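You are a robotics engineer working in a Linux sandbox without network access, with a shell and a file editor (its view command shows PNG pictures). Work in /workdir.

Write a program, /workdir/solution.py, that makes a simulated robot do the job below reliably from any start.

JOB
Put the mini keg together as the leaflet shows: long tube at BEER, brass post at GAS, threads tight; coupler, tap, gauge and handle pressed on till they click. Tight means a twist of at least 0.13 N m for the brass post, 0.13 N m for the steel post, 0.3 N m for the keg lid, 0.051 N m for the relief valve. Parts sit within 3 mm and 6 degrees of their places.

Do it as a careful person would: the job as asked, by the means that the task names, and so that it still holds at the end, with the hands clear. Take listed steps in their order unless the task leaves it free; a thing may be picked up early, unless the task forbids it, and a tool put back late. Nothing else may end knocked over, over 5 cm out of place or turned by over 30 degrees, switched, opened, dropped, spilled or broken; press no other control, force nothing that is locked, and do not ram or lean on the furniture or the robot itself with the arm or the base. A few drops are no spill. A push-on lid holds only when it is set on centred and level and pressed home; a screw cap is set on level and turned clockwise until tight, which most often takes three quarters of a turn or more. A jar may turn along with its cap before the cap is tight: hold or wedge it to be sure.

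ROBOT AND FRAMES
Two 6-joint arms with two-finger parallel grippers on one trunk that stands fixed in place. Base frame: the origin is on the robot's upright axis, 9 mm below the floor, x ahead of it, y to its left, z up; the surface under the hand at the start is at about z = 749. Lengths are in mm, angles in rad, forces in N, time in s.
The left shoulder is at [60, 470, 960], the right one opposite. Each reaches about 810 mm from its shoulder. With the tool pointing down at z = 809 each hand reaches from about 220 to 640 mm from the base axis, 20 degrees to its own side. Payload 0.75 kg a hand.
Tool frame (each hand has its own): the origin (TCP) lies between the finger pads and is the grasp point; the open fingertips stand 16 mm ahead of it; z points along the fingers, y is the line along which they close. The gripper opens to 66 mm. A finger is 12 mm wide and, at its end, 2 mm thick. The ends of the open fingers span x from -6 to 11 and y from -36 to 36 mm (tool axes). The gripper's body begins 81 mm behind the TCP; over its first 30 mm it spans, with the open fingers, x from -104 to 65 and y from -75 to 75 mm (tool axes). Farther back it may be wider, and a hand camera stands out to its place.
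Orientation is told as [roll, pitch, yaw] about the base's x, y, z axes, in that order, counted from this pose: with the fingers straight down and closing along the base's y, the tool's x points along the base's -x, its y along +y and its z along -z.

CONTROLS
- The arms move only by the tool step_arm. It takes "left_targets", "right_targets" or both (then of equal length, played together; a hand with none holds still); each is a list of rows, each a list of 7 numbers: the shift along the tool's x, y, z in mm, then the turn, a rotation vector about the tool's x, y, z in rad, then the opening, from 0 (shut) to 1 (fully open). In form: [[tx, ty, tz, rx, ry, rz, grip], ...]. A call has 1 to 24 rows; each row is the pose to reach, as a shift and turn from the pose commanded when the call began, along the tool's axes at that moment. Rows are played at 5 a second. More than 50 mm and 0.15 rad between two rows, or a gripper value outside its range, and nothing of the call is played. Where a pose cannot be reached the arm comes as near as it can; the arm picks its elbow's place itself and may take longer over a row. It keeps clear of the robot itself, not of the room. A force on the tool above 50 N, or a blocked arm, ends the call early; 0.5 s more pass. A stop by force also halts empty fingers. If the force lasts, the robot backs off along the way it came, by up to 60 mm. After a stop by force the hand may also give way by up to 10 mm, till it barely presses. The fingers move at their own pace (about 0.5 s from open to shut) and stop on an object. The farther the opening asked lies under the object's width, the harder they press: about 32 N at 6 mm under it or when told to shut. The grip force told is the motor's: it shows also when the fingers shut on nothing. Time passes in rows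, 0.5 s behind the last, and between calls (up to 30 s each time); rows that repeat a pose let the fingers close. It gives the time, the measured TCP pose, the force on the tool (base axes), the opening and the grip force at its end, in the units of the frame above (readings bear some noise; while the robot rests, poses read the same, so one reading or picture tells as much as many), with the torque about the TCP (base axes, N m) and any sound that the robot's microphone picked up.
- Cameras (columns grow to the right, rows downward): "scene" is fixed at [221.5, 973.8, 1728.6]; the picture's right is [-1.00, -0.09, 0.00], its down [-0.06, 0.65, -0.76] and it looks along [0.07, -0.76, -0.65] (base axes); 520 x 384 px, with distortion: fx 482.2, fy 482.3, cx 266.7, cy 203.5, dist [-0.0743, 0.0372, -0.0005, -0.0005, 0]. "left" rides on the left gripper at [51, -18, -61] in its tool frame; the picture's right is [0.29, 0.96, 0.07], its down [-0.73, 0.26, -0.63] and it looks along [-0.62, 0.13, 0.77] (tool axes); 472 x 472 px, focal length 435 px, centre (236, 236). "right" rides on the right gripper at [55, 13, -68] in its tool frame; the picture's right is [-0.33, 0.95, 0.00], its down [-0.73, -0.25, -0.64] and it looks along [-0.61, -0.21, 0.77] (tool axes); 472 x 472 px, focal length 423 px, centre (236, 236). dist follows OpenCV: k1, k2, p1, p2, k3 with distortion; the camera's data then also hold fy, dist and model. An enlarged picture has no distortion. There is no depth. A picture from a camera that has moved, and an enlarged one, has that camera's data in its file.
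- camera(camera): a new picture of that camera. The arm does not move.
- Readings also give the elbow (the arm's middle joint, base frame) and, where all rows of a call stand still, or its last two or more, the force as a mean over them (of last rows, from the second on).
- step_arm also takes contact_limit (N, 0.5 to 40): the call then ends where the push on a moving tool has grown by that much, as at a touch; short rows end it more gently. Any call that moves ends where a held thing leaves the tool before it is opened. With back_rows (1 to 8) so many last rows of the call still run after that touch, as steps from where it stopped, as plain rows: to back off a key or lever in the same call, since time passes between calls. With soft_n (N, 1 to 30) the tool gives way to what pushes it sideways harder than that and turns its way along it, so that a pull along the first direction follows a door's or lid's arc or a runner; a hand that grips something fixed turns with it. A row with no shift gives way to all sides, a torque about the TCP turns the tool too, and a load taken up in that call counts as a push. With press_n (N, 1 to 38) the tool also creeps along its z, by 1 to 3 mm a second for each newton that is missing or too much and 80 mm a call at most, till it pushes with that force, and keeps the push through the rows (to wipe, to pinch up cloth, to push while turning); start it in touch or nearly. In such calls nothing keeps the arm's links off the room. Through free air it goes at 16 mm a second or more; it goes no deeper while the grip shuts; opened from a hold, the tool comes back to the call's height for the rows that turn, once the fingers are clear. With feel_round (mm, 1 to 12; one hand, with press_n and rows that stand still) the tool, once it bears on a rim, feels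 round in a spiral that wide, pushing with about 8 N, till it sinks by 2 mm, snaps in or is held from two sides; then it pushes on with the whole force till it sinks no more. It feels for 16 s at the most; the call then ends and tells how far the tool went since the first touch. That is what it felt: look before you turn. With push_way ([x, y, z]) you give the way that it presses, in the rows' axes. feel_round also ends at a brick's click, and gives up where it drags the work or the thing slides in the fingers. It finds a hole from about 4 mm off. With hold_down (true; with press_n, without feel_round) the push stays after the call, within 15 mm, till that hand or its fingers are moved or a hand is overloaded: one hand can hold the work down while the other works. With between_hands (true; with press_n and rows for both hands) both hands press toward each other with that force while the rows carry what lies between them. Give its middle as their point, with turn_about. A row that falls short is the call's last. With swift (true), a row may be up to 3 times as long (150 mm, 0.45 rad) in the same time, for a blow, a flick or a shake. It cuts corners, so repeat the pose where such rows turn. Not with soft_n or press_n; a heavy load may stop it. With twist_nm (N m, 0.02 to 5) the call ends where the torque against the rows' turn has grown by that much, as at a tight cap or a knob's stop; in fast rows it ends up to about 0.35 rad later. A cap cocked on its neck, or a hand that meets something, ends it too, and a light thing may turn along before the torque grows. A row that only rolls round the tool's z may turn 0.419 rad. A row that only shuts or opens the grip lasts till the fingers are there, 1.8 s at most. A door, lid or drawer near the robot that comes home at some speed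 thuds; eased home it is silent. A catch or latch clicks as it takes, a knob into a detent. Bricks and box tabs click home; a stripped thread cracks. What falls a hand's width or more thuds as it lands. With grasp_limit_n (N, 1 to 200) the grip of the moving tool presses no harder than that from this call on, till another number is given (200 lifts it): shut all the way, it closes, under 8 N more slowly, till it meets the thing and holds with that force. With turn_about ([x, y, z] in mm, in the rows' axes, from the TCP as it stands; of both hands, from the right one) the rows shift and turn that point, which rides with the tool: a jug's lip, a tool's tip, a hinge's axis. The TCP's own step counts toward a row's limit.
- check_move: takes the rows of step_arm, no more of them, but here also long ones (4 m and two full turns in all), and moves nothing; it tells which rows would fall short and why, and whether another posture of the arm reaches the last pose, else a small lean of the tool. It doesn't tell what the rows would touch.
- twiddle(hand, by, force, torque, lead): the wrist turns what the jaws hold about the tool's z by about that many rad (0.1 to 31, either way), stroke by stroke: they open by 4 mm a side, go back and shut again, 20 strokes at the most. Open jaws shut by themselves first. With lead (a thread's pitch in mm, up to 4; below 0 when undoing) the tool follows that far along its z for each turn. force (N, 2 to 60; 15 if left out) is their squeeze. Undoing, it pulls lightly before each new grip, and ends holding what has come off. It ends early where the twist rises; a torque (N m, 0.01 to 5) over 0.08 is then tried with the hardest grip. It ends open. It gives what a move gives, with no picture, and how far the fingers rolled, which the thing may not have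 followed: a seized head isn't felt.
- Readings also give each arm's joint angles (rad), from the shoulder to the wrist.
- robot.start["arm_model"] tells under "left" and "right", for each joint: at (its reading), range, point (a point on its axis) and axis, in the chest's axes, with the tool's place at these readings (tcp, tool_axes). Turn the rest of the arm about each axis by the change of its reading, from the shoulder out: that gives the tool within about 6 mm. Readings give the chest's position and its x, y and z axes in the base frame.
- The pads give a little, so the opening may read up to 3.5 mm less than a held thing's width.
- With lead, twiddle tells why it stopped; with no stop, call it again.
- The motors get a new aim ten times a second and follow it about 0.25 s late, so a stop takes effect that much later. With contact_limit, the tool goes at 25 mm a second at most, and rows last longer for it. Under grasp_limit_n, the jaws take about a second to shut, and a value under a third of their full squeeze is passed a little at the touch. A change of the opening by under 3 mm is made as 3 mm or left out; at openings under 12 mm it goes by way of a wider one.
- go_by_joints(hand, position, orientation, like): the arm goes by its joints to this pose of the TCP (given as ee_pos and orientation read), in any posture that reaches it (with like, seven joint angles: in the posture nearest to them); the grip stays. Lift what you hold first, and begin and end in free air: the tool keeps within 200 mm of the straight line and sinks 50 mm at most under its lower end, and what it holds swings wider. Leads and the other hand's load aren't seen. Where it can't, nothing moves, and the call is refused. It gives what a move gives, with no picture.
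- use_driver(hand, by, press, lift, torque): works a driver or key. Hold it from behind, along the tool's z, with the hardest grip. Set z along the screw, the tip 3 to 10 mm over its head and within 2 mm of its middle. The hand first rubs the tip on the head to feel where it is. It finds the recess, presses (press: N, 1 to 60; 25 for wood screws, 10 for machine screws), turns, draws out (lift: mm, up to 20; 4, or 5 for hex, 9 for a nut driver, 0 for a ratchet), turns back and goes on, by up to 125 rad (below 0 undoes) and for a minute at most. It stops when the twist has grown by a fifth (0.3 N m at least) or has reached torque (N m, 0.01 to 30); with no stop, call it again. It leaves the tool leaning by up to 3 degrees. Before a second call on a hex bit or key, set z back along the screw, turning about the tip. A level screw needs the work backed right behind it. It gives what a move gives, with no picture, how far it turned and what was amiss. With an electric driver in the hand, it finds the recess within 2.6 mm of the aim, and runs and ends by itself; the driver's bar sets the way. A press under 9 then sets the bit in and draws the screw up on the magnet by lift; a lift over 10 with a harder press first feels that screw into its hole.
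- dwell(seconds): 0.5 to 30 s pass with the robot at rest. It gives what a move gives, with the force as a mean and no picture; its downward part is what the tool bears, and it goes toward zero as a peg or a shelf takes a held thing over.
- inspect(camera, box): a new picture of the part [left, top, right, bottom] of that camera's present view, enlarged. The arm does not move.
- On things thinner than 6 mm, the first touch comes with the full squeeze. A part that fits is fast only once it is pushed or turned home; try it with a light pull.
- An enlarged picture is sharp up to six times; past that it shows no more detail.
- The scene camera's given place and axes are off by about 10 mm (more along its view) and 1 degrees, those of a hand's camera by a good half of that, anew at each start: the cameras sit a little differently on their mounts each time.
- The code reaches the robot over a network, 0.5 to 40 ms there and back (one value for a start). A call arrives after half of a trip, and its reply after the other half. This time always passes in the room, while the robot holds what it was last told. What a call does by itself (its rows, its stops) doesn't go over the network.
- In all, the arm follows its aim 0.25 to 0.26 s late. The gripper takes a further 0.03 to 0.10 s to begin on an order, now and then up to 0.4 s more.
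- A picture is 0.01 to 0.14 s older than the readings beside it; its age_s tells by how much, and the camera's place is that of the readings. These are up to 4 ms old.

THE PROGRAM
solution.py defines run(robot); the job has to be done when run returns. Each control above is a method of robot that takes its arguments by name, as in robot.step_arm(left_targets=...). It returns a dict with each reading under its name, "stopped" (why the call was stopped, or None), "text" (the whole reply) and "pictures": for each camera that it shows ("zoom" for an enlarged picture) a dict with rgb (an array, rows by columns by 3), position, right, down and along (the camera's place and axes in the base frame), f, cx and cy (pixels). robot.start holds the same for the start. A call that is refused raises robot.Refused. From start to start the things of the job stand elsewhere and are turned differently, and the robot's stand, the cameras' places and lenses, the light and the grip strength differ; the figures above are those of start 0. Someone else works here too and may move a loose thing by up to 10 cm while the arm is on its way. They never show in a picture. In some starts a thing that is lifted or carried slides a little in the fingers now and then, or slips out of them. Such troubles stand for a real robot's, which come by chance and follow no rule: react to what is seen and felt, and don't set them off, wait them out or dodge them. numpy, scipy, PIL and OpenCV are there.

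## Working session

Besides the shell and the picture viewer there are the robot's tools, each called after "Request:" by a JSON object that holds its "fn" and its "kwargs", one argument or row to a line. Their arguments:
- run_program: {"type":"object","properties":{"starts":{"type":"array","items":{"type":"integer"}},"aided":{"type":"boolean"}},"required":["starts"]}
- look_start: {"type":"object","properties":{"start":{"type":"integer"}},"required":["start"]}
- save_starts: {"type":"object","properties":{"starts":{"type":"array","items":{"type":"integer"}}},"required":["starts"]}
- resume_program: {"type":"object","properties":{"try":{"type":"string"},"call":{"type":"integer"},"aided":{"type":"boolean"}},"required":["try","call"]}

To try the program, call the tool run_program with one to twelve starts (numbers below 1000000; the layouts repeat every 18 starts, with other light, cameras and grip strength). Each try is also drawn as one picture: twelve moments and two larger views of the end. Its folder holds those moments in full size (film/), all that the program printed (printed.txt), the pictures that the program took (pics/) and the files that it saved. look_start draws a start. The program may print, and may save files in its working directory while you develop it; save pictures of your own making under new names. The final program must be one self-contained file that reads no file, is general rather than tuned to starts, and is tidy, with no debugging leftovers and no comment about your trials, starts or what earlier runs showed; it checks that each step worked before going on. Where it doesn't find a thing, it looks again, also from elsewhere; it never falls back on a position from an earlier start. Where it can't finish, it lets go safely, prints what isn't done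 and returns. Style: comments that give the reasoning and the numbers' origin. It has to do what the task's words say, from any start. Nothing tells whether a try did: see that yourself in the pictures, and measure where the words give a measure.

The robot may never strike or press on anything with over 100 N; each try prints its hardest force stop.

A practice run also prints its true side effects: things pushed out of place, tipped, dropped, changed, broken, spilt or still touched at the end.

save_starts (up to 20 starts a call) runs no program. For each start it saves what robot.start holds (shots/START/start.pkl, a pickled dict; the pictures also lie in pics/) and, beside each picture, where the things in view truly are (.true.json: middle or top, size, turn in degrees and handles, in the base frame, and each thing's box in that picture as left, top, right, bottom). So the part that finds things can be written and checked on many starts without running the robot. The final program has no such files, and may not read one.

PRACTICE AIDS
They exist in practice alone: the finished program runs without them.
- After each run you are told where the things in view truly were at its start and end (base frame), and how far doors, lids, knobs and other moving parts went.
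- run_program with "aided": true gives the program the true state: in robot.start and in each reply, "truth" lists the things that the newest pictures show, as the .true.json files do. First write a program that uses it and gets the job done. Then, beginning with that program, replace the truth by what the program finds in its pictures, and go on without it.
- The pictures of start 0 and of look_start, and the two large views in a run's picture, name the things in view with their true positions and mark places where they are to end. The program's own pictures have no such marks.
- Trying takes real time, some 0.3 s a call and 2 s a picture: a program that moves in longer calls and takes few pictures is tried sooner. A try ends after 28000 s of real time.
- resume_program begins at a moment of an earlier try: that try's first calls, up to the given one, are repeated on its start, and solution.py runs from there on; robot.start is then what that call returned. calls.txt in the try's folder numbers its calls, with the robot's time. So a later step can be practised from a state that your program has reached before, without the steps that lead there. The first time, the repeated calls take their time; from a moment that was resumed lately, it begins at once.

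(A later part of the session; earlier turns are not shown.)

Request:
{"fn": "resume_program", "kwargs": {
  "try": "012_start7",
  "call": 77,
  "aided": true
}}

```text
start 7: the program ran to its end; ended at 572 s after 330 calls; force stops 0; side effects: none; picture: runs/021_start7/film.png
truly, at the start (base frame, mm): mini keg middle [319.0, 37.0, 825.0], turned -175.0 degrees; short gas tube middle [326.0, 323.0, 760.0], turned 88.0 degrees; poppet middle [557.0, 260.0, 775.0], turned 30.0 degrees; long dip tube middle [535.0, 376.0, 819.0], turned -54.0 degrees; poppet middle [568.0, 203.0, 775.0], turned -33.0 degrees; lid seal middle [486.0, -172.0, 757.0], turned -75.0 degrees; brass post middle [372.0, 235.0, 753.0], turned -105.0 degrees; gas coupler middle [567.0, 59.0, 749.0], turned 172.0 degrees; steel post middle [432.0, 257.0, 747.0], turned -74.0 degrees; beer tap middle [317.0, -358.0, 746.0], turned 79.0 degrees; keg lid middle [316.0, 408.0, 748.0], turned -104.0 degrees; relief valve middle [324.0, 239.0, 745.0], turned -104.0 degrees; pressure gauge middle [415.0, -196.0, 745.0], turned -71.0 degrees; tap handle middle [413.0, -127.0, 746.0], turned 151.0 degrees; tube rack middle [552.0, 287.0, 751.0], turned -79.0 degrees; drying board middle [505.0, -244.0, 746.0], turned -75.0 degrees
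truly, at the end (base frame, mm): mini keg middle [319.0, 37.0, 825.0], turned -175.0 degrees; short gas tube middle [363.0, 53.0, 901.0], turned 24.0 degrees; poppet middle [394.0, 78.0, 901.0], turned 78.0 degrees; long dip tube middle [249.0, 31.0, 830.0], turned -94.0 degrees; poppet middle [248.0, 31.0, 918.0], turned -97.0 degrees; lid seal middle [486.0, -172.0, 757.0], turned -75.0 degrees; brass post middle [379.0, 10.0, 907.0], turned -22.0 degrees; gas coupler middle [567.0, 59.0, 749.0], turned 172.0 degrees; steel post middle [249.0, 32.0, 920.0], turned 170.0 degrees; beer tap middle [317.0, -358.0, 746.0], turned 79.0 degrees; keg lid middle [316.0, 408.0, 748.0], turned -104.0 degrees; relief valve middle [324.0, 239.0, 745.0], turned -104.0 degrees; drying board middle [505.0, -244.0, 746.0], turned -75.0 degrees
calls 407 clock 571.9 cpu 23 wall 344
```

```bash
cd /workdir && ls src exp tools runs && wc -l src/*
```

```text
exp:
e1.py
e10.py
e11.py
e12.py
e13.py
e14.py
e15.py
e16.py
e2.py
e3.py
e4.py
e5.py
e6.py
e7.py
e8.py
e9.py
harness.py
kegobs.pkl
lay.pkl
lay.py
lib0.py

runs:
002_start1
003_start0
004_start0
005_start0
006_start0
007_start0
007_start7
008_start0
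009_start0
009_start7
010_start0
012_start0
012_start7
013_start7
014_start7
015_start7
016_start7
017_start7
018_start0
021_start7

src:
00_head.py
10_geometry.py
20_solids.py
25_parts.py
30_picture.py
35_chain.py
40_room.py
45_arm.py
50_calibration.py
55_recognise.py
60_grasps.py
65_handling.py

tools:
build.py
dev.py
fitarm.py
fitfingers.py
fitkeg.py
fitparts.py
fitshape.py
lay.py
lay2.py
lay3.py
mont.py
mt.py
pl.py
shapes0.py
    8 src/00_head.py
   92 src/10_geometry.py
  158 src/20_solids.py
   92 src/25_parts.py
  183 src/30_picture.py
  109 src/35_chain.py
   73 src/40_room.py
  239 src/45_arm.py
  106 src/50_calibration.py
   27 src/55_recognise.py
   72 src/60_grasps.py
   93 src/65_handling.py
 1252 total
```

```bash
cd /workdir && cat src/00_head* src/10_geometry* src/20_solids* src/25_parts*
```

```text
"""Assemble the mini keg."""
import itertools

import cv2
import numpy as np
from scipy.optimize import least_squares
from scipy.spatial.distance import cdist
from scipy.spatial.transform import Rotation
# ---------------------------------------------------------------------------
# Rigid-body helpers. A pose is a 4x4 matrix; lengths are mm, angles rad.
# ---------------------------------------------------------------------------
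EX, EY, EZ = np.eye(3)
DOWN = np.diag([-1.0, 1.0, -1.0])  # the tool's axes at orientation [0, 0, 0]


def norm(v):
    return np.linalg.norm(v, axis=-1)


def unit(v):
    v = np.asarray(v, float)
    return v / np.maximum(norm(v), 1e-12)[..., None]


def wrap(angle):
    return (angle + np.pi) % (2 * np.pi) - np.pi


def heading(v):
    return np.arctan2(v[1], v[0])


def rot(vector):
    return cv2.Rodrigues(np.array(vector, float))[0]


def rotvec(R):
    return Rotation.from_matrix(R[..., :3, :3]).as_rotvec()


def rx(angle):
    return rot(EX * angle)


def ry(angle):
    return rot(EY * angle)


def rz(angle):
    return rot(EZ * angle)


def angle_between(a, b):
    return np.arctan2(norm(np.cross(a, b)), np.dot(a, b))


def swing(a, b):
    """The smallest rotation that takes direction a to direction b."""
    return rot(unit(np.cross(a, b)) * angle_between(a, b))


def pose(R=np.eye(3), p=(0, 0, 0)):
    T = np.eye(4)
    T[:3, :3], T[:3, 3] = R, p
    return T


def at(x, y, z):
    return pose(p=(x, y, z))


def inv(T):
    return pose(T[:3, :3].T, -T[:3, :3].T @ T[:3, 3])


def apply(T, points):
    return np.asarray(points, float) @ T[:3, :3].T + T[:3, 3]


def shifted(T, shift):
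    return pose(T[:3, :3], T[:3, 3] + shift)


def nudged(T, step):
    """T shifted by step[:3] and turned about its own origin by step[3:]."""
    return pose(rot(step[3:]) @ T[:3, :3], T[:3, 3] + step[:3])


def difference(A, B):
    """The step for which nudged(B, step) is A."""
    return np.concatenate([(A - B)[..., :3, 3], rotvec(A[..., :3, :3] @ np.swapaxes(B[..., :3, :3], -1, -2))], -1)


def lever(arm):
    """Turns a step of a pose into the step of a point that is fixed to it by that arm."""
    return np.block([[np.eye(3), np.cross(arm, np.eye(3))], [np.zeros((3, 3)), np.eye(3)]])


def turned_about(T, R, point):
    return pose(R @ T[:3, :3], point + R @ (T[:3, 3] - point))
# ---------------------------------------------------------------------------
# Shapes. Every part is a few bodies of revolution, so its outline in a picture
# can be computed for any pose and laid over what the camera really sees.
# ---------------------------------------------------------------------------
class Solid:
    """A body of revolution about the z axis of its frame.

    The profile runs from the bottom round the outside to the top. Each row is
    (radius, height, how clearly that rim shows from 0 to 1, colour of the
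    surface from there to the next row). With sides it is a prism, and the
    radii are those of its flats.
    """

    def __init__(self, rows, frame=np.eye(4), sides=0):
        self.rows, self.frame, self.sides = rows, frame, sides
        self.r, self.z, self.rim = np.array([row[:3] for row in rows], float).T
        self.colours = [row[3] for row in rows]
        self.normals = unit(np.c_[np.diff(self.z), -np.diff(self.r)])
        self.extent = norm(frame[:3, 3]) + np.hypot(self.r, self.z).max()

    def placed(self, T, scale=1.0):
        rows = [(r * scale, z * scale, rim, colour) for r, z, rim, colour in self.rows]
        return Solid(rows, T @ pose(self.frame[:3, :3], self.frame[:3, 3] * scale), self.sides)

    def outline(self, eye, gap):
        """Rows of point, tangent, outward normal and weight, about gap apart."""
        eye = apply(inv(self.frame), eye)
        pieces = []

        def add(angle, r, z, tangent, normal, weight):
            out = np.c_[np.cos(angle), np.sin(angle), 0 * angle]
            points = out * np.reshape(r, (-1, 1)) + EZ * np.reshape(z, (-1, 1))
            pieces.append(np.c_[points, tangent + 0 * out, out * normal[0] + EZ * normal[1], weight + 0 * angle])

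        sector = 2 * np.pi / max(self.sides, 1)
        for i in np.flatnonzero(self.r):
            count = int(np.clip(2 * np.pi * self.r[i] / gap, 12, 120))
            angle = (np.arange(count) + 0.5) * 2 * np.pi / count
            facing = np.round(angle / sector) * sector if self.sides else angle
            faces = self.normals[max(i - 1, 0):i + 1]
            toward = (np.outer(faces[:, 0], eye[0] * np.cos(facing) + eye[1] * np.sin(facing) - self.r[i])
                      + faces[:, 1:] * (eye[2] - self.z[i])) > 0
            # Even a faint rim shows where the surface turns away from the eye there.
            weight = np.maximum(self.rim[i] * toward.any(0), 0.7 * (toward[0] != toward[-1]))
            angle, facing = angle[weight > 0], facing[weight > 0]
            add(angle, self.r[i] / np.cos(angle - facing), self.z[i], np.c_[-np.sin(facing), np.cos(facing), 0 * angle],
                unit(faces.sum(0)), weight[weight > 0])
        for i, (nr, nz) in enumerate(self.normals):
            count = min(int(np.hypot(self.r[i + 1] - self.r[i], self.z[i + 1] - self.z[i]) / gap + 0.4), 40)
            if nr < 0.05 or count == 0:
                continue
            t = (np.arange(count) + 0.5) / count
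            r, z = self.r[i] + t * (self.r[i + 1] - self.r[i]), self.z[i] + t * (self.z[i + 1] - self.z[i])
            for k in range(self.sides):
                add((k + 0.5) * sector + 0 * t, r / np.cos(sector / 2), z, EZ, (nr, nz), 1.0)
            # A smooth side shows where the line of sight grazes it.
            graze = (r + nz * (z - eye[2]) / nr) / max(norm(eye[:2]), 1e-6)
            seen = np.abs(graze) < 1
            for side in () if self.sides else (-1, 1):
                angle = heading(eye) + side * np.arccos(graze[seen])
                add(angle, r[seen], z[seen], np.c_[-nz * np.cos(angle), -nz * np.sin(angle), nr + 0 * angle], (nr, nz), 1.0)
        rows = np.vstack(pieces + [np.zeros((0, 10))])
        R = self.frame[:3, :3]
        return np.c_[apply(self.frame, rows[:, :3]), rows[:, 3:6] @ R.T, rows[:, 6:9] @ R.T, rows[:, 9]]

    def surface(self, gap):
        """Points spread over the surface, their normals and their colours."""
        points, normals, colours = [], [], []
        for i, (nr, nz) in enumerate(self.normals):
            (r0, r1), (z0, z1) = self.r[i:i + 2], self.z[i:i + 2]
            count = int(np.pi * (r0 + r1) * np.hypot(r1 - r0, z1 - z0) / gap ** 2 + 0.5)
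            t = (np.arange(count) + 0.5) / max(count, 1)
            if abs(r1 - r0) > 0.1:
                t = (np.sqrt(r0 ** 2 + t * (r1 ** 2 - r0 ** 2)) - r0) / (r1 - r0)
            angle = 2.39996 * np.arange(count)  # the golden angle spreads them evenly
            out = np.c_[np.cos(angle), np.sin(angle), 0 * angle]
            points.append(out * (r0 + t * (r1 - r0))[:, None] + EZ * (z0 + t * (z1 - z0))[:, None])
            normals.append(out * nr + EZ * nz)
            colours += [self.colours[i]] * count
        return apply(self.frame, np.vstack(points)), np.vstack(normals) @ self.frame[:3, :3].T, np.array(colours, str)

    def distance(self, points):
        """How far the points lie outside, with each outer wall taken as a full cylinder."""
        p = apply(inv(self.frame), points)
        walls = np.flatnonzero(self.normals[:, 0] > 0.05)
        radii = np.maximum(self.r[walls], self.r[walls + 1]) / (np.cos(np.pi / self.sides) if self.sides else 1)
        out = norm(p[..., :2])[..., None] - radii
        over = np.maximum(self.z[walls] - p[..., 2:], p[..., 2:] - self.z[walls + 1])
        return np.where((out > 0) & (over > 0), np.hypot(out, over), np.maximum(out, over)).min(-1)

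    def hides(self, points, eye):
        """Which points' lines of sight cross one of the profile's cones."""
        back = inv(self.frame)
        p = apply(back, points)
        d = apply(back, eye) - p
        flat = np.maximum((d[:, :2] ** 2).sum(1), 1e-9)
        near = (p[:, 0] * d[:, 1] - p[:, 1] * d[:, 0]) ** 2 / flat < self.r.max() ** 2
        p, d = p[near], d[near]
        rise = np.where(np.abs(np.diff(self.z)) < 1e-3, 1e-3, np.diff(self.z))[:, None]
        u0, u1 = (p[:, 2] - self.z[:-1, None]) / rise, d[:, 2] / rise
        r0, r1 = self.r[:-1, None] + u0 * np.diff(self.r)[:, None], u1 * np.diff(self.r)[:, None]
        a = flat[near] - r1 ** 2
        b = (p[:, :2] * d[:, :2]).sum(1) - r0 * r1
        square = b ** 2 - a * ((p[:, :2] ** 2).sum(1) - r0 ** 2)
        hidden = np.zeros(len(points), bool)
        for sign in (-1, 1):
            t = (-b + sign * np.sqrt(np.maximum(square, 0))) / np.where(a == 0, 1e-12, a)
            u = u0 + t * u1
            hidden[near] |= ((square > 0) & (t > 0) & (t < 1) & (u >= 0) & (u <= 1)).any(0)
        return hidden


class Block:
    """A convex body with eight corners: four round one end, then the same four round the other."""

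    FACES = np.array([[0, 1, 2, 3], [4, 5, 6, 7]] + [[i, (i + 1) % 4, (i + 1) % 4 + 4, i + 4] for i in range(4)])

    def __init__(self, corners):
        self.corners = np.array(corners, float)
        self.extent = norm(self.corners).max()
        faces = self.corners[self.FACES]
        self.middles = faces.mean(1)
        normals = unit(np.cross(faces[:, 2] - faces[:, 0], faces[:, 3] - faces[:, 1]))
        self.normals = normals * np.sign((normals * (self.middles - self.corners.mean(0))).sum(1))[:, None]

    def outline(self, eye, gap):
        """The silhouette, without the second end, where the real body goes on."""
        toward = (self.normals * (eye - self.middles)).sum(1) > 0
        pieces = []
        for i in range(4):
            for j, face in (((i + 1) % 4, 0), (i + 4, 2 + (i - 1) % 4)):
                if toward[2 + i] != toward[face]:
                    edge = self.corners[j] - self.corners[i]
                    count = int(norm(edge) / gap) + 1
                    points = self.corners[i] + np.outer((np.arange(count) + 0.5) / count, edge)
                    pieces.append(np.c_[points, np.tile(np.r_[unit(edge), 0, 0, 0, 1], (count, 1))])
        return np.vstack(pieces)

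    def distance(self, points):
        return (points @ self.normals.T - (self.normals * self.middles).sum(1)).max(-1)

    def hides(self, points, eye):
        return np.zeros(len(points), bool)


def box(length, width, height):
    return Block([(x * length / 2, y * width / 2, z) for z in (height, 0) for x, y in ((1, 1), (-1, 1), (-1, -1), (1, -1))])


def placed(shape, T, scale=1.0):
    return [solid.placed(T, scale) for solid in shape]


def unhidden(points, eye, solids):
    seen = np.ones(len(points), bool)
    for solid in solids:
        seen[seen] = ~solid.hides(points[seen], eye)
    return seen
# ---------------------------------------------------------------------------
# The parts, measured in close-up pictures of the smallest kit. All parts of a
# kit share one scale, which the calibration finds. A part's origin is the middle
# of the end that goes on first, and its z points up once it is fitted. Barb,
# spout and dial point along -y. The keg's origin is the middle of its top face,
# and its x points from GAS to BEER.
# ---------------------------------------------------------------------------
PORT, KEG_HEIGHT, KEG_RADIUS = 62.8, 143.6, 91.9


def rod(start, end, radius, rim, colour):
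    way = np.subtract(end, start)
    rows = [(radius, 0, 0, colour), (radius, norm(way), rim, colour), (0, norm(way), 0, colour)]
    return Solid(rows, pose(swing(EZ, unit(way)), start))


def port_shape(x, colour):
    return Solid([(17.57, 0, 1, colour), (12.83, 0, 0.4, "steel"), (12.83, 1.7, 0, "steel"), (12.33, 2.2, 0.4, "steel"),
                  (6.85, 2.2, 0, "steel"), (6.85, 10.28, 0, "steel"), (5.95, 11.18, 0.3, "steel"),
                  (4.24, 11.18, 1, "hole"), (4.24, 0, 0, "hole")], at(x, 0, 0))


def tube_shape(length):
    return [Solid([(0, 0, 0, "steel"), (3.79, 0, 0.5, "steel"), (3.79, length - 1.93, 0, "steel"),
                   (6.485, length - 1.93, 0.5, "steel"), (6.485, length, 1, "steel"), (3.4, length, 0.6, "hole"),
                   (3.4, length - 9, 0, "hole")])]


def post_shape(metal):
    return [Solid([(7.47, 0, 0, metal), (10.5, 0, 0.7, metal), (10.5, 13.24, 0.7, metal), (9.14, 13.24, 0, metal)], sides=6),
            Solid([(7.47, 8, 0, "hole"), (7.47, 0, 1, metal), (9.14, 0, 0, metal), (9.14, 13.24, 0.3, metal),
                   (9.14, 23.14, 1, "black"), (9.14, 24.86, 1, metal), (9.14, 30.38, 0, metal), (7.87, 31.55, 0.3, metal),
                   (4.18, 31.55, 0.7, "hole"), (4.18, 27, 0, "hole")])]


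def socket_body(colour):
    return Solid([(10.78, 15, 0, "hole"), (10.78, 0, 1, colour), (15.1, 0, 0.7, colour), (15.1, 11.48, 0.5, colour),
                  (13.23, 11.48, 0, colour), (13.23, 18.78, 0.3, colour), (13.23, 40.18, 0.3, colour),
                  (10.46, 43.09, 0.3, colour), (3.75, 43.09, 0.3, "steel"), (3.75, 53, 0, "steel"),
                  (3.15, 53.64, 0.4, "steel"), (0, 53.64, 0, "steel")])


SHAPES = {
    "keg": [Solid([(0, -KEG_HEIGHT, 0, "black"), (90.4, -KEG_HEIGHT, 0, "black"), (KEG_RADIUS, -142.1, 0, "black"),
                   (KEG_RADIUS, -122.6, 0, "black"), (90.26, -121.6, 0.5, "steel")]
                  + [(80.81 + 9.45 * np.cos(a), 9.45 * (np.sin(a) - 1), 0, "steel") for a in np.linspace(0, np.pi / 2, 6)]
                  + [(22.69, 0, 0, "steel"), (22.69, 15.97, 0, "steel"), (21.93, 16.87, 0.4, "steel"),
                     (19.72, 16.87, 1, "hole"), (19.72, 0, 0, "hole")]),
            port_shape(-PORT, "yellow"), port_shape(PORT, "black")],
    "short tube": tube_shape(44.89),
    "long tube": tube_shape(143.2),
    "poppet": [Solid([(0, 0, 0, "steel"), (2.4, 0, 0.3, "steel"), (2.4, 6.74, 0, "steel"), (5.2, 6.74, 0.7, "steel"),
                      (5.2, 19.52, 1, "red"), (5.29, 21.39, 0.2, "red"), (3.6, 22.96, 0, "red"), (2.81, 22.96, 1, "steel"),
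                      (1.93, 25.87, 0.4, "steel"), (0, 25.87, 0, "steel")])],
    "brass post": post_shape("brass"),
    "steel post": post_shape("steel"),
    "seal": [Solid([(23.72, 0.3, 0, "red"), (24, 0, 0, "red"), (27.45, 0, 0, "red"), (27.75, 0.3, 0, "red"),
                    (27.75, 4.45, 0, "red"), (27.45, 4.75, 0.3, "red"), (24, 4.75, 0.3, "red"), (23.72, 4.45, 0, "red"),
                    (23.72, 0.3, 0, "red"), (24, 0, 0, "red")])],
    "lid": [Solid([(23, 0, 0, "steel"), (27.8, 0, 0.5, "steel"), (27.8, 14.79, 1, "steel"), (26.2, 17.02, 1, "steel"),
                   (3.78, 17.02, 0, "steel"), (3.78, 23.2, 0, "steel"), (3.1, 23.95, 0.3, "steel"), (0, 23.95, 0, "steel")])],
    "valve": [Solid([(4.2, 6, 0, "hole"), (4.2, 0, 1, "blue"), (8.95, 0, 0.7, "blue"), (9.03, 8.3, 0.2, "blue"),
                     (9.03, 16.01, 0.5, "blue"), (5.62, 19.98, 0.5, "blue"), (1.68, 19.98, 0.7, "steel"),
                     (1.68, 24.92, 0.4, "steel"), (0, 24.92, 0, "steel")])],
    "coupler": [socket_body("grey"), rod((0, -12, 31.46), (0, -28.64, 31.46), 4.35, 0.5, "steel")],
    "tap": [socket_body("black"), rod((0, -12, 32.63), (0, -36.78, 32.63), 3.82, 0, "steel"),
            rod((0, -36.78, 32.63), (0, -44.23, 18.09), 3.82, 0.5, "steel")],
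    "gauge": [Solid([(4.4, 8, 0, "hole"), (4.4, 0, 1, "brass"), (8.19, 0, 0.7, "brass"), (8.19, 11.06, 0.7, "brass"),
                     (5.82, 11.06, 0, "brass"), (5.82, 16, 0, "brass")]),
              Solid([(0, -8.57, 0, "black"), (17.21, -8.57, 0.4, "black"), (19.1, -6.68, 0.4, "black"),
                     (19.1, 8.57, 1, "white"), (0, 8.57, 0, "white")], pose(rx(np.pi / 2), (0, 0, 34.54)))],
    "handle": [Solid([(4.2, 8, 0, "hole"), (4.2, 0, 1, "steel"), (8.15, 0, 0.7, "steel"), (8.15, 11.03, 1, "wood"),
                      (11.5, 55.51, 0, "wood"), (10.49, 60.23, 0.2, "wood"), (6.84, 62.93, 0.2, "wood"),
                      (0, 62.93, 0, "wood")])],
}

# How a part can rest: its axis' tilt from upright and its spin about that axis, in degrees.
RESTS = {
    "short tube": [(0, 0), (86.4, 0), (180, 0)], "long tube": [(0, 0), (88.9, 0)], "poppet": [(0, 0), (90, 0)],
    "brass post": [(0, 0), (90, 0), (180, 0)], "steel post": [(0, 0), (90, 0), (180, 0)], "seal": [(0, 0)], "lid": [(0, 0)],
    "valve": [(0, 0), (90, 0)], "coupler": [(0, 0), (93.4, 20), (93.4, 160)], "tap": [(0, 0), (93.8, 14), (93.8, 166)],
    "gauge": [(0, 0), (90, 90), (90, -90)], "handle": [(0, 0), (86.4, 0)],
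}
# Where the fingers may pinch a part: height on its axis and the width there.
PINCHES = {
    "short tube": [(43, 12.97), (28, 7.58)], "long tube": [(122, 7.58)], "poppet": [(17, 10.5)],
    "brass post": [(23.5, 18.3)], "steel post": [(23.5, 18.3)], "seal": [(4.5, 55.5)], "lid": [(9, 55.6)],
    "valve": [(11, 18.05)], "coupler": [(34, 26.45), (26, 26.45), (19.5, 26.45), (7, 30.2)],
    "tap": [(34, 26.45), (26, 26.45), (19.5, 26.45), (7, 30.2)], "gauge": [(34.5, 38.2), (34.5, 17.14)],
    "handle": [(35, 20.3)],
}
POINTED = ("coupler", "tap", "gauge")  # the parts whose spin shows in the leaflet's view from above
```

```bash
cd /workdir && cat src/30_picture* src/35_chain* src/40_room*
```

```text
# ---------------------------------------------------------------------------
# Pictures, and fitting a shape's outline to their edges.
# ---------------------------------------------------------------------------
UNSEEN = 0.25  # the score of an outline point that cannot be seen


class Picture:
    """A hand camera's picture, with the camera's pose as well as it is known."""

    def __init__(self, data, camera):
        self.rgb, self.camera = data["rgb"], camera
        self.f = data["f"]
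        self.centre = np.array([data["cx"], data["cy"]]) - 0.5  # counted from the first pixel's middle
        self.size = np.array(self.rgb.shape[1::-1])
        self.free = np.ones(self.rgb.shape[:2], np.uint8)  # 0 where a finger covers the view
        # Colour differences count double: mirror-like parts differ little from the wood in brightness.
        mix = np.float32([[0.33, 0.33, 0.33], [1, -1, 0], [0.5, 0.5, -1]])
        smooth = cv2.GaussianBlur(cv2.transform(self.rgb.astype(np.float32), mix), (0, 0), 1.0)
        self.slopes = [cv2.Sobel(smooth, cv2.CV_32F, *order, scale=0.125) for order in ((1, 0), (0, 1))]
        self.cache = {}

    @property
    def eye(self):
        return self.camera[:3, 3]

    def project(self, points):
        local = apply(inv(self.camera), points)
        return local[..., :2] / np.maximum(local[..., 2:], 1.0) * self.f + self.centre

    def ray(self, pixels):
        flat = (np.asarray(pixels, float) - self.centre) / self.f
        return flat @ self.camera[:3, :2].T + self.camera[:3, 2]

    def on_level(self, pixels, z):
        ray = self.ray(pixels)
        return self.eye + ray * ((z - self.eye[2]) / np.minimum(ray[..., 2:], -0.02))

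    def mm_per_pixel(self, point):
        return max((point - self.eye) @ self.camera[:3, 2], 20.0) / self.f

    def cover(self, corners):
        """Mark what lies behind a convex body as unseen."""
        hull = cv2.convexHull(np.clip(self.project(corners), -2e4, 2e4).astype(np.int32))
        cv2.fillConvexPoly(self.free, hull, 0)
        cv2.polylines(self.free, [hull], True, 0, int(4 + self.f / 120))

    def shows(self, pixels, margin=3):
        inside = ((pixels > margin) & (pixels < self.size - 1 - margin)).all(-1)
        index = np.clip(np.round(pixels), 0, self.size - 1).astype(int)
        return inside & (self.free[index[..., 1], index[..., 0]] > 0)

    def outline(self, shape, T, others=(), gap_px=5.0):
        """The visible outline of the shape at T: points, pixels, pixel normals, weights."""
        eye = apply(inv(T), self.eye)
        rows = np.vstack([solid.outline(eye, gap_px * self.mm_per_pixel(T[:3, 3])) for solid in shape])
        rows = rows[self.shows(self.project(apply(T, rows[:, :3])))]
        lifted = rows[:, :3] + 0.12 * rows[:, 6:9]  # off the surface, so that it does not hide its own edge
        rows = rows[unhidden(lifted, eye, shape) & unhidden(apply(T, lifted), self.eye, others)]
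        points = apply(T, rows[:, :3])
        pixels = self.project(points)
        along = (self.project(apply(T, rows[:, :3] + 0.05 * rows[:, 3:6])) - pixels) / 0.05
        shortened = np.minimum(norm(along) * norm(points - self.eye) / self.f, 1)  # edges seen end-on count less
        return points, pixels, unit(along)[:, ::-1] * [1, -1], rows[:, 9] * shortened

    def nearest_edges(self, pixels, normals, reach):
        """For each pixel, the offset along its normal to the likeliest edge, and that edge's clarity."""
        half = int(2.5 * reach) + 2
        steps = np.arange(-half, half + 1)
        grid = (pixels[:, None] + steps[:, None] * normals[:, None]).astype(np.float32)
        gx, gy = (cv2.remap(slope, grid, None, cv2.INTER_LINEAR) for slope in self.slopes)
        nx, ny = normals[:, 0, None, None], normals[:, 1, None, None]
        across, along = norm(gx * nx + gy * ny), norm(gx * ny - gy * nx)
        left, mid, right = across[:, :-2], across[:, 1:-1], across[:, 2:]
        strength = np.maximum(mid - 1.5 * along[:, 1:-1], 0) * (mid >= left) * (mid > right) * self.shows(grid[:, 1:-1])
        clarity = strength ** 2 / (strength ** 2 + 2.0 ** 2)  # grain gives slopes of about 1 level a pixel
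        best = np.argmax(clarity * strength ** 0.3 * np.exp(-0.5 * (steps[1:-1] / reach) ** 2), 1)
        pick = np.arange(len(pixels)), best
        bend = np.minimum(left[pick] - 2 * mid[pick] + right[pick], -1e-6)
        return steps[1:-1][best] + np.clip(0.5 * (left[pick] - right[pick]) / bend, -0.5, 0.5), clarity[pick]

    def edge_maps(self, cell):
        """Edge clarity for eight directions on a grid of that many pixels; unseen places are indifferent."""
        if cell not in self.cache:
            gx, gy = self.slopes
            xx, xy, yy = ((a * b).sum(2) for a, b in ((gx, gx), (gx, gy), (gy, gy)))
            maps = []
            for angle in np.arange(8) * np.pi / 8:
                c, s = float(np.cos(angle)), float(np.sin(angle))
                across = np.maximum(c * c * xx + 2 * c * s * xy + s * s * yy, 0)
                strength = np.maximum(np.sqrt(across) - 2 * np.sqrt(np.abs(xx + yy - across)), 0)
                clarity = cv2.dilate(strength ** 2 / (strength ** 2 + 3.0 ** 2), np.ones((cell | 1, cell | 1), np.uint8))
                clarity[self.free == 0] = UNSEEN
                maps.append(self.coarse(clarity, cell))
            self.cache[cell] = np.array(maps)
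        return self.cache[cell]

    def coarse(self, image, cell):
        columns, rows = self.size // cell
        return cv2.resize(image[:rows * cell, :columns * cell], (columns, rows), interpolation=cv2.INTER_AREA)

    def pull(self, points, normals):
        """How fast each point's pixel moves along its normal when the point moves."""
        local = apply(inv(self.camera), points)
        rate = np.c_[normals, -(normals * local[:, :2]).sum(1) / local[:, 2]] * (self.f / local[:, 2:])
        return rate @ self.camera[:3, :3].T


class Fit:
    """A fitted pose, the share of its outline that lies on edges, and what the pictures tell of it."""

    def __init__(self, T, score=0.0, count=0, information=np.zeros((6, 6))):
        self.T, self.score, self.count, self.information = T, score, count, information


def spread(shift, turn, axes=np.eye(3)):
    """Information matrix of a pose known to these deviations along and about the axes."""
    both = np.kron(np.eye(2), axes)
    return both @ np.diag(np.r_[np.ones(3) * shift, np.ones(3) * turn] ** -2.0) @ both.T


def fit_outline(pictures, shape, T, prior, others=(), reaches=(5, 3, 2, 1.3, 1, 1), expected=None):
    """Move the shape till its outline lies on the pictures' edges.

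    The search narrows over the rounds (reaches, in pixels). The prior holds the
    pose near the expected one in the directions that the pictures leave open.
    """
    expected = T if expected is None else expected
    result = Fit(T)
    for reach in reaches:
        rates, offsets, weights, total = [], [], [], 0.0
        for picture in pictures:
            points, pixels, normals, weight = picture.outline(shape(picture) if callable(shape) else shape, T, others)
            if len(points):
                offset, clarity = picture.nearest_edges(pixels, normals, reach)
                pull = picture.pull(points, normals)
                rates.append(np.c_[pull, np.cross(points - T[:3, 3], pull)])
                offsets.append(offset)
                weights.append(weight * clarity)
                total += weight.sum()
        if total < 5:
            return Fit(T)
        rates, offsets, weights = np.vstack(rates), np.concatenate(offsets), np.concatenate(weights)
        step, away = np.zeros(6), difference(T, expected)
        for width in (1.5 * reach, 0.8 * reach, 0.5 * reach):
            w = weights / (1 + ((offsets - rates @ step) / width) ** 2) ** 2
            information = rates.T @ (rates * w[:, None]) / reach ** 2
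            step = np.linalg.solve(information + prior, rates.T @ (w * offsets) / reach ** 2 - prior @ away)
        T = nudged(T, step)
        score = weights @ np.exp(-0.5 * (offsets - rates @ step) ** 2) / total
        result = Fit(T, score, total, information)
    return result


def slid_sum(maps, layers, cells, weights, reach, outside):
    """The weighted mean of the maps under the given cells, for every shift up to reach."""
    padded = np.pad(maps, ((0, 0), (2 * reach + 1,) * 2, (2 * reach + 1,) * 2), constant_values=outside)
    windows = np.lib.stride_tricks.sliding_window_view(padded, (2 * reach + 1,) * 2, axis=(1, 2))
    cells = np.clip(cells + reach + 1, 0, np.array(windows.shape[2:0:-1]) - 1)
    return np.tensordot((weights / weights.sum()).astype(np.float32), windows[layers, cells[:, 1], cells[:, 0]], 1)


def slide(picture, shape, T, reach_mm, others=(), cell=3, keep=1):
    """Slide the outline over the picture. Gives the best scores with their shifts in pixels."""
    _, pixels, normals, weights = picture.outline(shape, T, others, gap_px=2.0 * cell)
    if len(pixels) < 8:
        return []
    reach = int(min(reach_mm / picture.mm_per_pixel(T[:3, 3]) / cell + 1, 45))
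    layers = np.round(np.arctan2(normals[:, 1], normals[:, 0]) * 8 / np.pi).astype(int) % 8
    scores = slid_sum(picture.edge_maps(cell), layers, ((pixels + 0.5) // cell).astype(int), weights, reach, UNSEEN)
    rows, columns = np.nonzero(scores == cv2.dilate(scores, np.ones((5, 5), np.uint8)))
    order = np.argsort(-scores[rows, columns])[:keep]
    return [(scores[rows[i], columns[i]], cell * np.array([columns[i] - reach, rows[i] - reach])) for i in order]


def locate(pictures, shape, T, reach_mm, prior, others=()):
    """Fit a shape that may lie up to reach_mm from T. The first picture is the one that is searched."""
    first, best = pictures[0], Fit(T)
    cell = int(np.clip(reach_mm / first.mm_per_pixel(T[:3, 3]) / 10, 3, 6))
    for _, shift in slide(first, shape(first) if callable(shape) else shape, T, reach_mm, others, cell, keep=2):
        start = shifted(T, first.camera[:3, :2] @ shift * first.mm_per_pixel(T[:3, 3]))
        for reaches in ((4, 3, 2, 1.3, 1, 1), (12, 9, 6, 4, 3, 2, 1.3, 1, 1)):
            best = max(best, fit_outline(pictures, shape, start, prior, others, reaches, T), key=lambda fit: fit.score)
    return best
# ---------------------------------------------------------------------------
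# An arm's geometry. Lengths and ranges are those of robot.start["arm_model"];
# the ranges are narrowed a little, and the elbow is kept from stretching straight.
# ---------------------------------------------------------------------------
UPPER_ARM, CRANK, FOREARM, HAND = 305.85, 0.19595, 300.0, 199.7
LOWEST = np.array([-3.0, -1.7, 0.45, -3.0, -1.78, -3.0])
HIGHEST = np.array([3.0, 1.19, 2.9, 3.0, 2.15, 3.0])
STRAIGHT_WRIST = 0.3  # with less bend than this, small turns of the tool swing the forearm round
WIDEST = 66.0


def spins(axis, angles):
    """Rotation matrices about one axis, for an array of angles."""
    cross = np.cross(np.eye(3), axis)
    angles = np.asarray(angles)[..., None, None]
    return np.eye(3) + np.sin(angles) * cross + (1 - np.cos(angles)) * (cross @ cross)


class Chain:
    """Joint readings to tool pose and back.

    The errors are what the readings don't know of: six joint offsets, the tilt (2)
    and shift (3) of the shoulder, and the three links' lengths.
    """

    def __init__(self, shoulder, errors=np.zeros(14)):
        self.offsets = errors[:6]
        self.base = pose(rot([errors[6], errors[7], 0]), shoulder + errors[8:11])
        self.upper, self.fore, self.hand = np.array([UPPER_ARM, FOREARM, HAND]) + errors[11:14]

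    def links(self, joints):
        """Elbow, wrist and tool pose, for one posture or an array of them."""
        q = (joints + self.offsets).T
        waist = self.base[:3, :3] @ spins(EZ, q[0])
        elbow = self.base[:3, 3] + (waist @ spins(EY, q[1] + CRANK))[..., 2] * self.upper
        forearm = waist @ spins(EY, q[1] + q[2])
        wrist = elbow + forearm[..., 2] * self.fore
        T = np.zeros(wrist.shape[:-1] + (4, 4)) + np.eye(4)
        T[..., :3, :3] = forearm @ spins(EZ, q[3]) @ spins(EY, q[4]) @ spins(EZ, q[5])
        T[..., :3, 3] = wrist + T[..., :3, 2] * self.hand
        return elbow, wrist, T

    def tool(self, joints):
        return self.links(joints)[2]

    def solutions(self, T):
        """The two elbow-up postures for each tool pose (the wrist can bend either way), in range or not."""
        T = inv(self.base) @ T
        x, y, z = np.moveaxis(T[..., :3, 3] - T[..., :3, 2] * self.hand, -1, 0)
        cosine = (x * x + y * y + z * z - self.upper ** 2 - self.fore ** 2) / (2 * self.upper * self.fore)
        bend = np.arccos(np.clip(cosine, -1, 1))
        lean = np.arctan2(np.hypot(x, y), z) - np.arctan2(self.fore * np.sin(bend), self.upper + self.fore * np.cos(bend))
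        M = spins(EY, -lean - bend) @ spins(EZ, -np.arctan2(y, x)) @ T[..., :3, :3]
        M = np.moveaxis(M, (-2, -1), (0, 1))
        both = [[np.arctan2(y, x), lean - CRANK, bend + CRANK, np.arctan2(s * M[1, 2], s * M[0, 2]),
                 s * np.arctan2(np.hypot(M[0, 2], M[1, 2]), M[2, 2]), np.arctan2(s * M[2, 1], -s * M[2, 0])] for s in (1, -1)]
        return wrap(np.moveaxis(both, (0, 1), (-2, -1)) - self.offsets)

    def postures(self, T):
        """The postures for the tool poses that are in range and keep the wrist bent."""
        joints = self.solutions(T).reshape(-1, 6)
        return joints[(leeway(joints) > 0) & (np.abs(joints[:, 4]) > STRAIGHT_WRIST)]

    def rates(self, joints, point):
        """How fast a point that is fixed to the tool moves with each joint (3 x 6)."""
        points = self.tool(joints + 1e-4 * np.eye(7, 6)) @ np.r_[point, 1]
        return (points[:6, :3] - points[6, :3]).T / 1e-4

    def nearest(self, T, near):
        """The posture for T that the arm comes to from a posture near it."""
        return near + min(wrap(self.solutions(T) - near), key=norm)

    def line(self, start, T, step=12.0):
        """The postures along the straight way from a posture to the pose T."""
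        first = self.tool(start)
        way = difference(T, first)
        count = int(max(norm(way[:3]) / step, norm(way[3:]) / 0.08)) + 1
        path = [start]
        for share in np.arange(1, count + 1) / count:
            path.append(self.nearest(nudged(first, way * share), path[-1]))
        return np.array(path[1:])


def leeway(joints):
    return np.minimum(joints - LOWEST, HIGHEST - joints).min(-1)


def fingers(opening):
    """The corners of the two fingers' front 41 mm, from their outlines in the hand cameras."""
    corners = np.array([(-1.8, 0, 16), (8.3, 0, 16), (8.3, 1.6, 16), (-1.8, 1.6, 16),
                        (-15.9, 3.84, -25), (15, 3.84, -25), (16.5, 19.5, -25), (-13.9, 19.5, -25)])
    return [(corners + EY * opening / 2) * [1, side, 1] for side in (1, -1)]


def gripper_balls():
    """Balls (x, y, z, radius in the tool frame) that cover the shut gripper, and how they move as it opens."""
    balls = []
    for side, finger in zip((0.5, -0.5), fingers(0)):
        ends = [np.vstack([end, (end[[0, 2]] + end[[1, 3]]) / 2]) for end in (finger[:4], finger[4:])]
        for share in (0, 0.15, 0.35, 0.6, 0.9, 1.3, 1.75):
            balls += [(*point, 0, side) for point in ends[0] + share * (ends[1] - ends[0])]
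    balls += [(x, y, -96, 17, 0) for x in (-16, 16) for y in (-61, -31, 0, 31, 61)]  # the fingers' rail
    balls += [(55, y, z, 15, 0) for y in (-12, 12) for z in (-75, -95)]  # the camera
    balls += [(x, 0, -115, 30, 0) for x in (-45, -85)]  # the bracket opposite it
    balls = np.array(balls + [(0, 0, z, 40, 0) for z in (-130, -165, -200)])
    return balls[:, :4], np.outer(balls[:, 4], [0, 1, 0, 0])


GRIPPER, GRIPPER_SPREAD = gripper_balls()
# ---------------------------------------------------------------------------
# What stands on the table, and how far an arm is from it.
# ---------------------------------------------------------------------------
class Trouble(Exception):
    """A step did not work."""


class Thing:
    """A part or an obstacle. While a hand holds it, in_hand is its pose in that tool's frame."""

    def __init__(self, name, shape, T):
        self.name, self.shape, self.T = name, shape, T
        self.in_hand = None
        self.extent = max(solid.extent for solid in shape)

    @property
    def place(self):
        return self.T[:3, 3]

    @property
    def middle(self):
        """The middle of a part's axis, in its own frame."""
        return EZ * max(solid.surface(3.0)[0][:, 2].max() for solid in self.shape) / 2

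    def distance(self, points):
        local = apply(inv(self.T), points)
        return np.min([solid.distance(local) for solid in self.shape], axis=0)

    def balls(self):
        """Points on the rims, in the part's frame, as balls without radius."""
        around = spins(EZ, np.arange(8) * np.pi / 4)[..., 0]
        rims = [apply(solid.frame, around * r + EZ * z) for solid in self.shape for r, z in zip(solid.r, solid.z)]
        points = np.vstack(rims + [apply(solid.frame, np.outer(np.arange(solid.z.min(), solid.z.max(), 15), EZ))
                                   for solid in self.shape])
        points = points[np.unique(np.round(points / 4), axis=0, return_index=True)[1]]
        return np.c_[points, np.zeros(len(points))]


class Room:
    def __init__(self):
        self.table = 760.0  # the highest that the task allows, till the calibration has measured it
        self.scale = 1.07  # the middle of the kits' sizes, likewise
        self.things = [Thing("stand", [box(400, 1600, 140)], at(-20, 0, 700))]  # the robot's own, as check_move shows it
        self.arms = []
        self.keg = None
        self.fitted = []  # the parts that are on the keg

    def move_keg(self, T):
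        for thing in self.fitted:
            thing.T = T @ inv(self.keg.T) @ thing.T
        self.keg.T = T

    def clearance(self, balls, ignore=(), enough=60.0):
        """For each set of balls, the smallest distance to the table and to what is not in a hand."""
        gaps = np.minimum(balls[..., 2] - balls[..., 3] - self.table, enough) if "table" not in ignore else (
            np.full(balls.shape[:-1], enough))
        for thing in self.things:
            if thing.in_hand is None and thing not in ignore:
                near = norm(balls[..., :3] - thing.place) - balls[..., 3] < thing.extent + enough
                if near.any():
                    gaps[near] = np.minimum(gaps[near], thing.distance(balls[near][:, :3]) - balls[near][:, 3])
        return gaps.min(-1)

    def solids(self, ignore=()):
        """The parts' solids in the base frame, which may hide what a camera looks for."""
        return [solid.placed(thing.T) for thing in self.things if thing not in ignore
                for solid in thing.shape if isinstance(solid, Solid)]


def carried(balls, T):
    """The balls at each of the poses T."""
    points = balls[..., :3] @ np.swapaxes(T[..., :3, :3], -1, -2) + T[..., None, :3, 3]
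    return np.concatenate([points, np.broadcast_to(balls[..., 3:], points.shape[:-1] + (1,))], -1)
```

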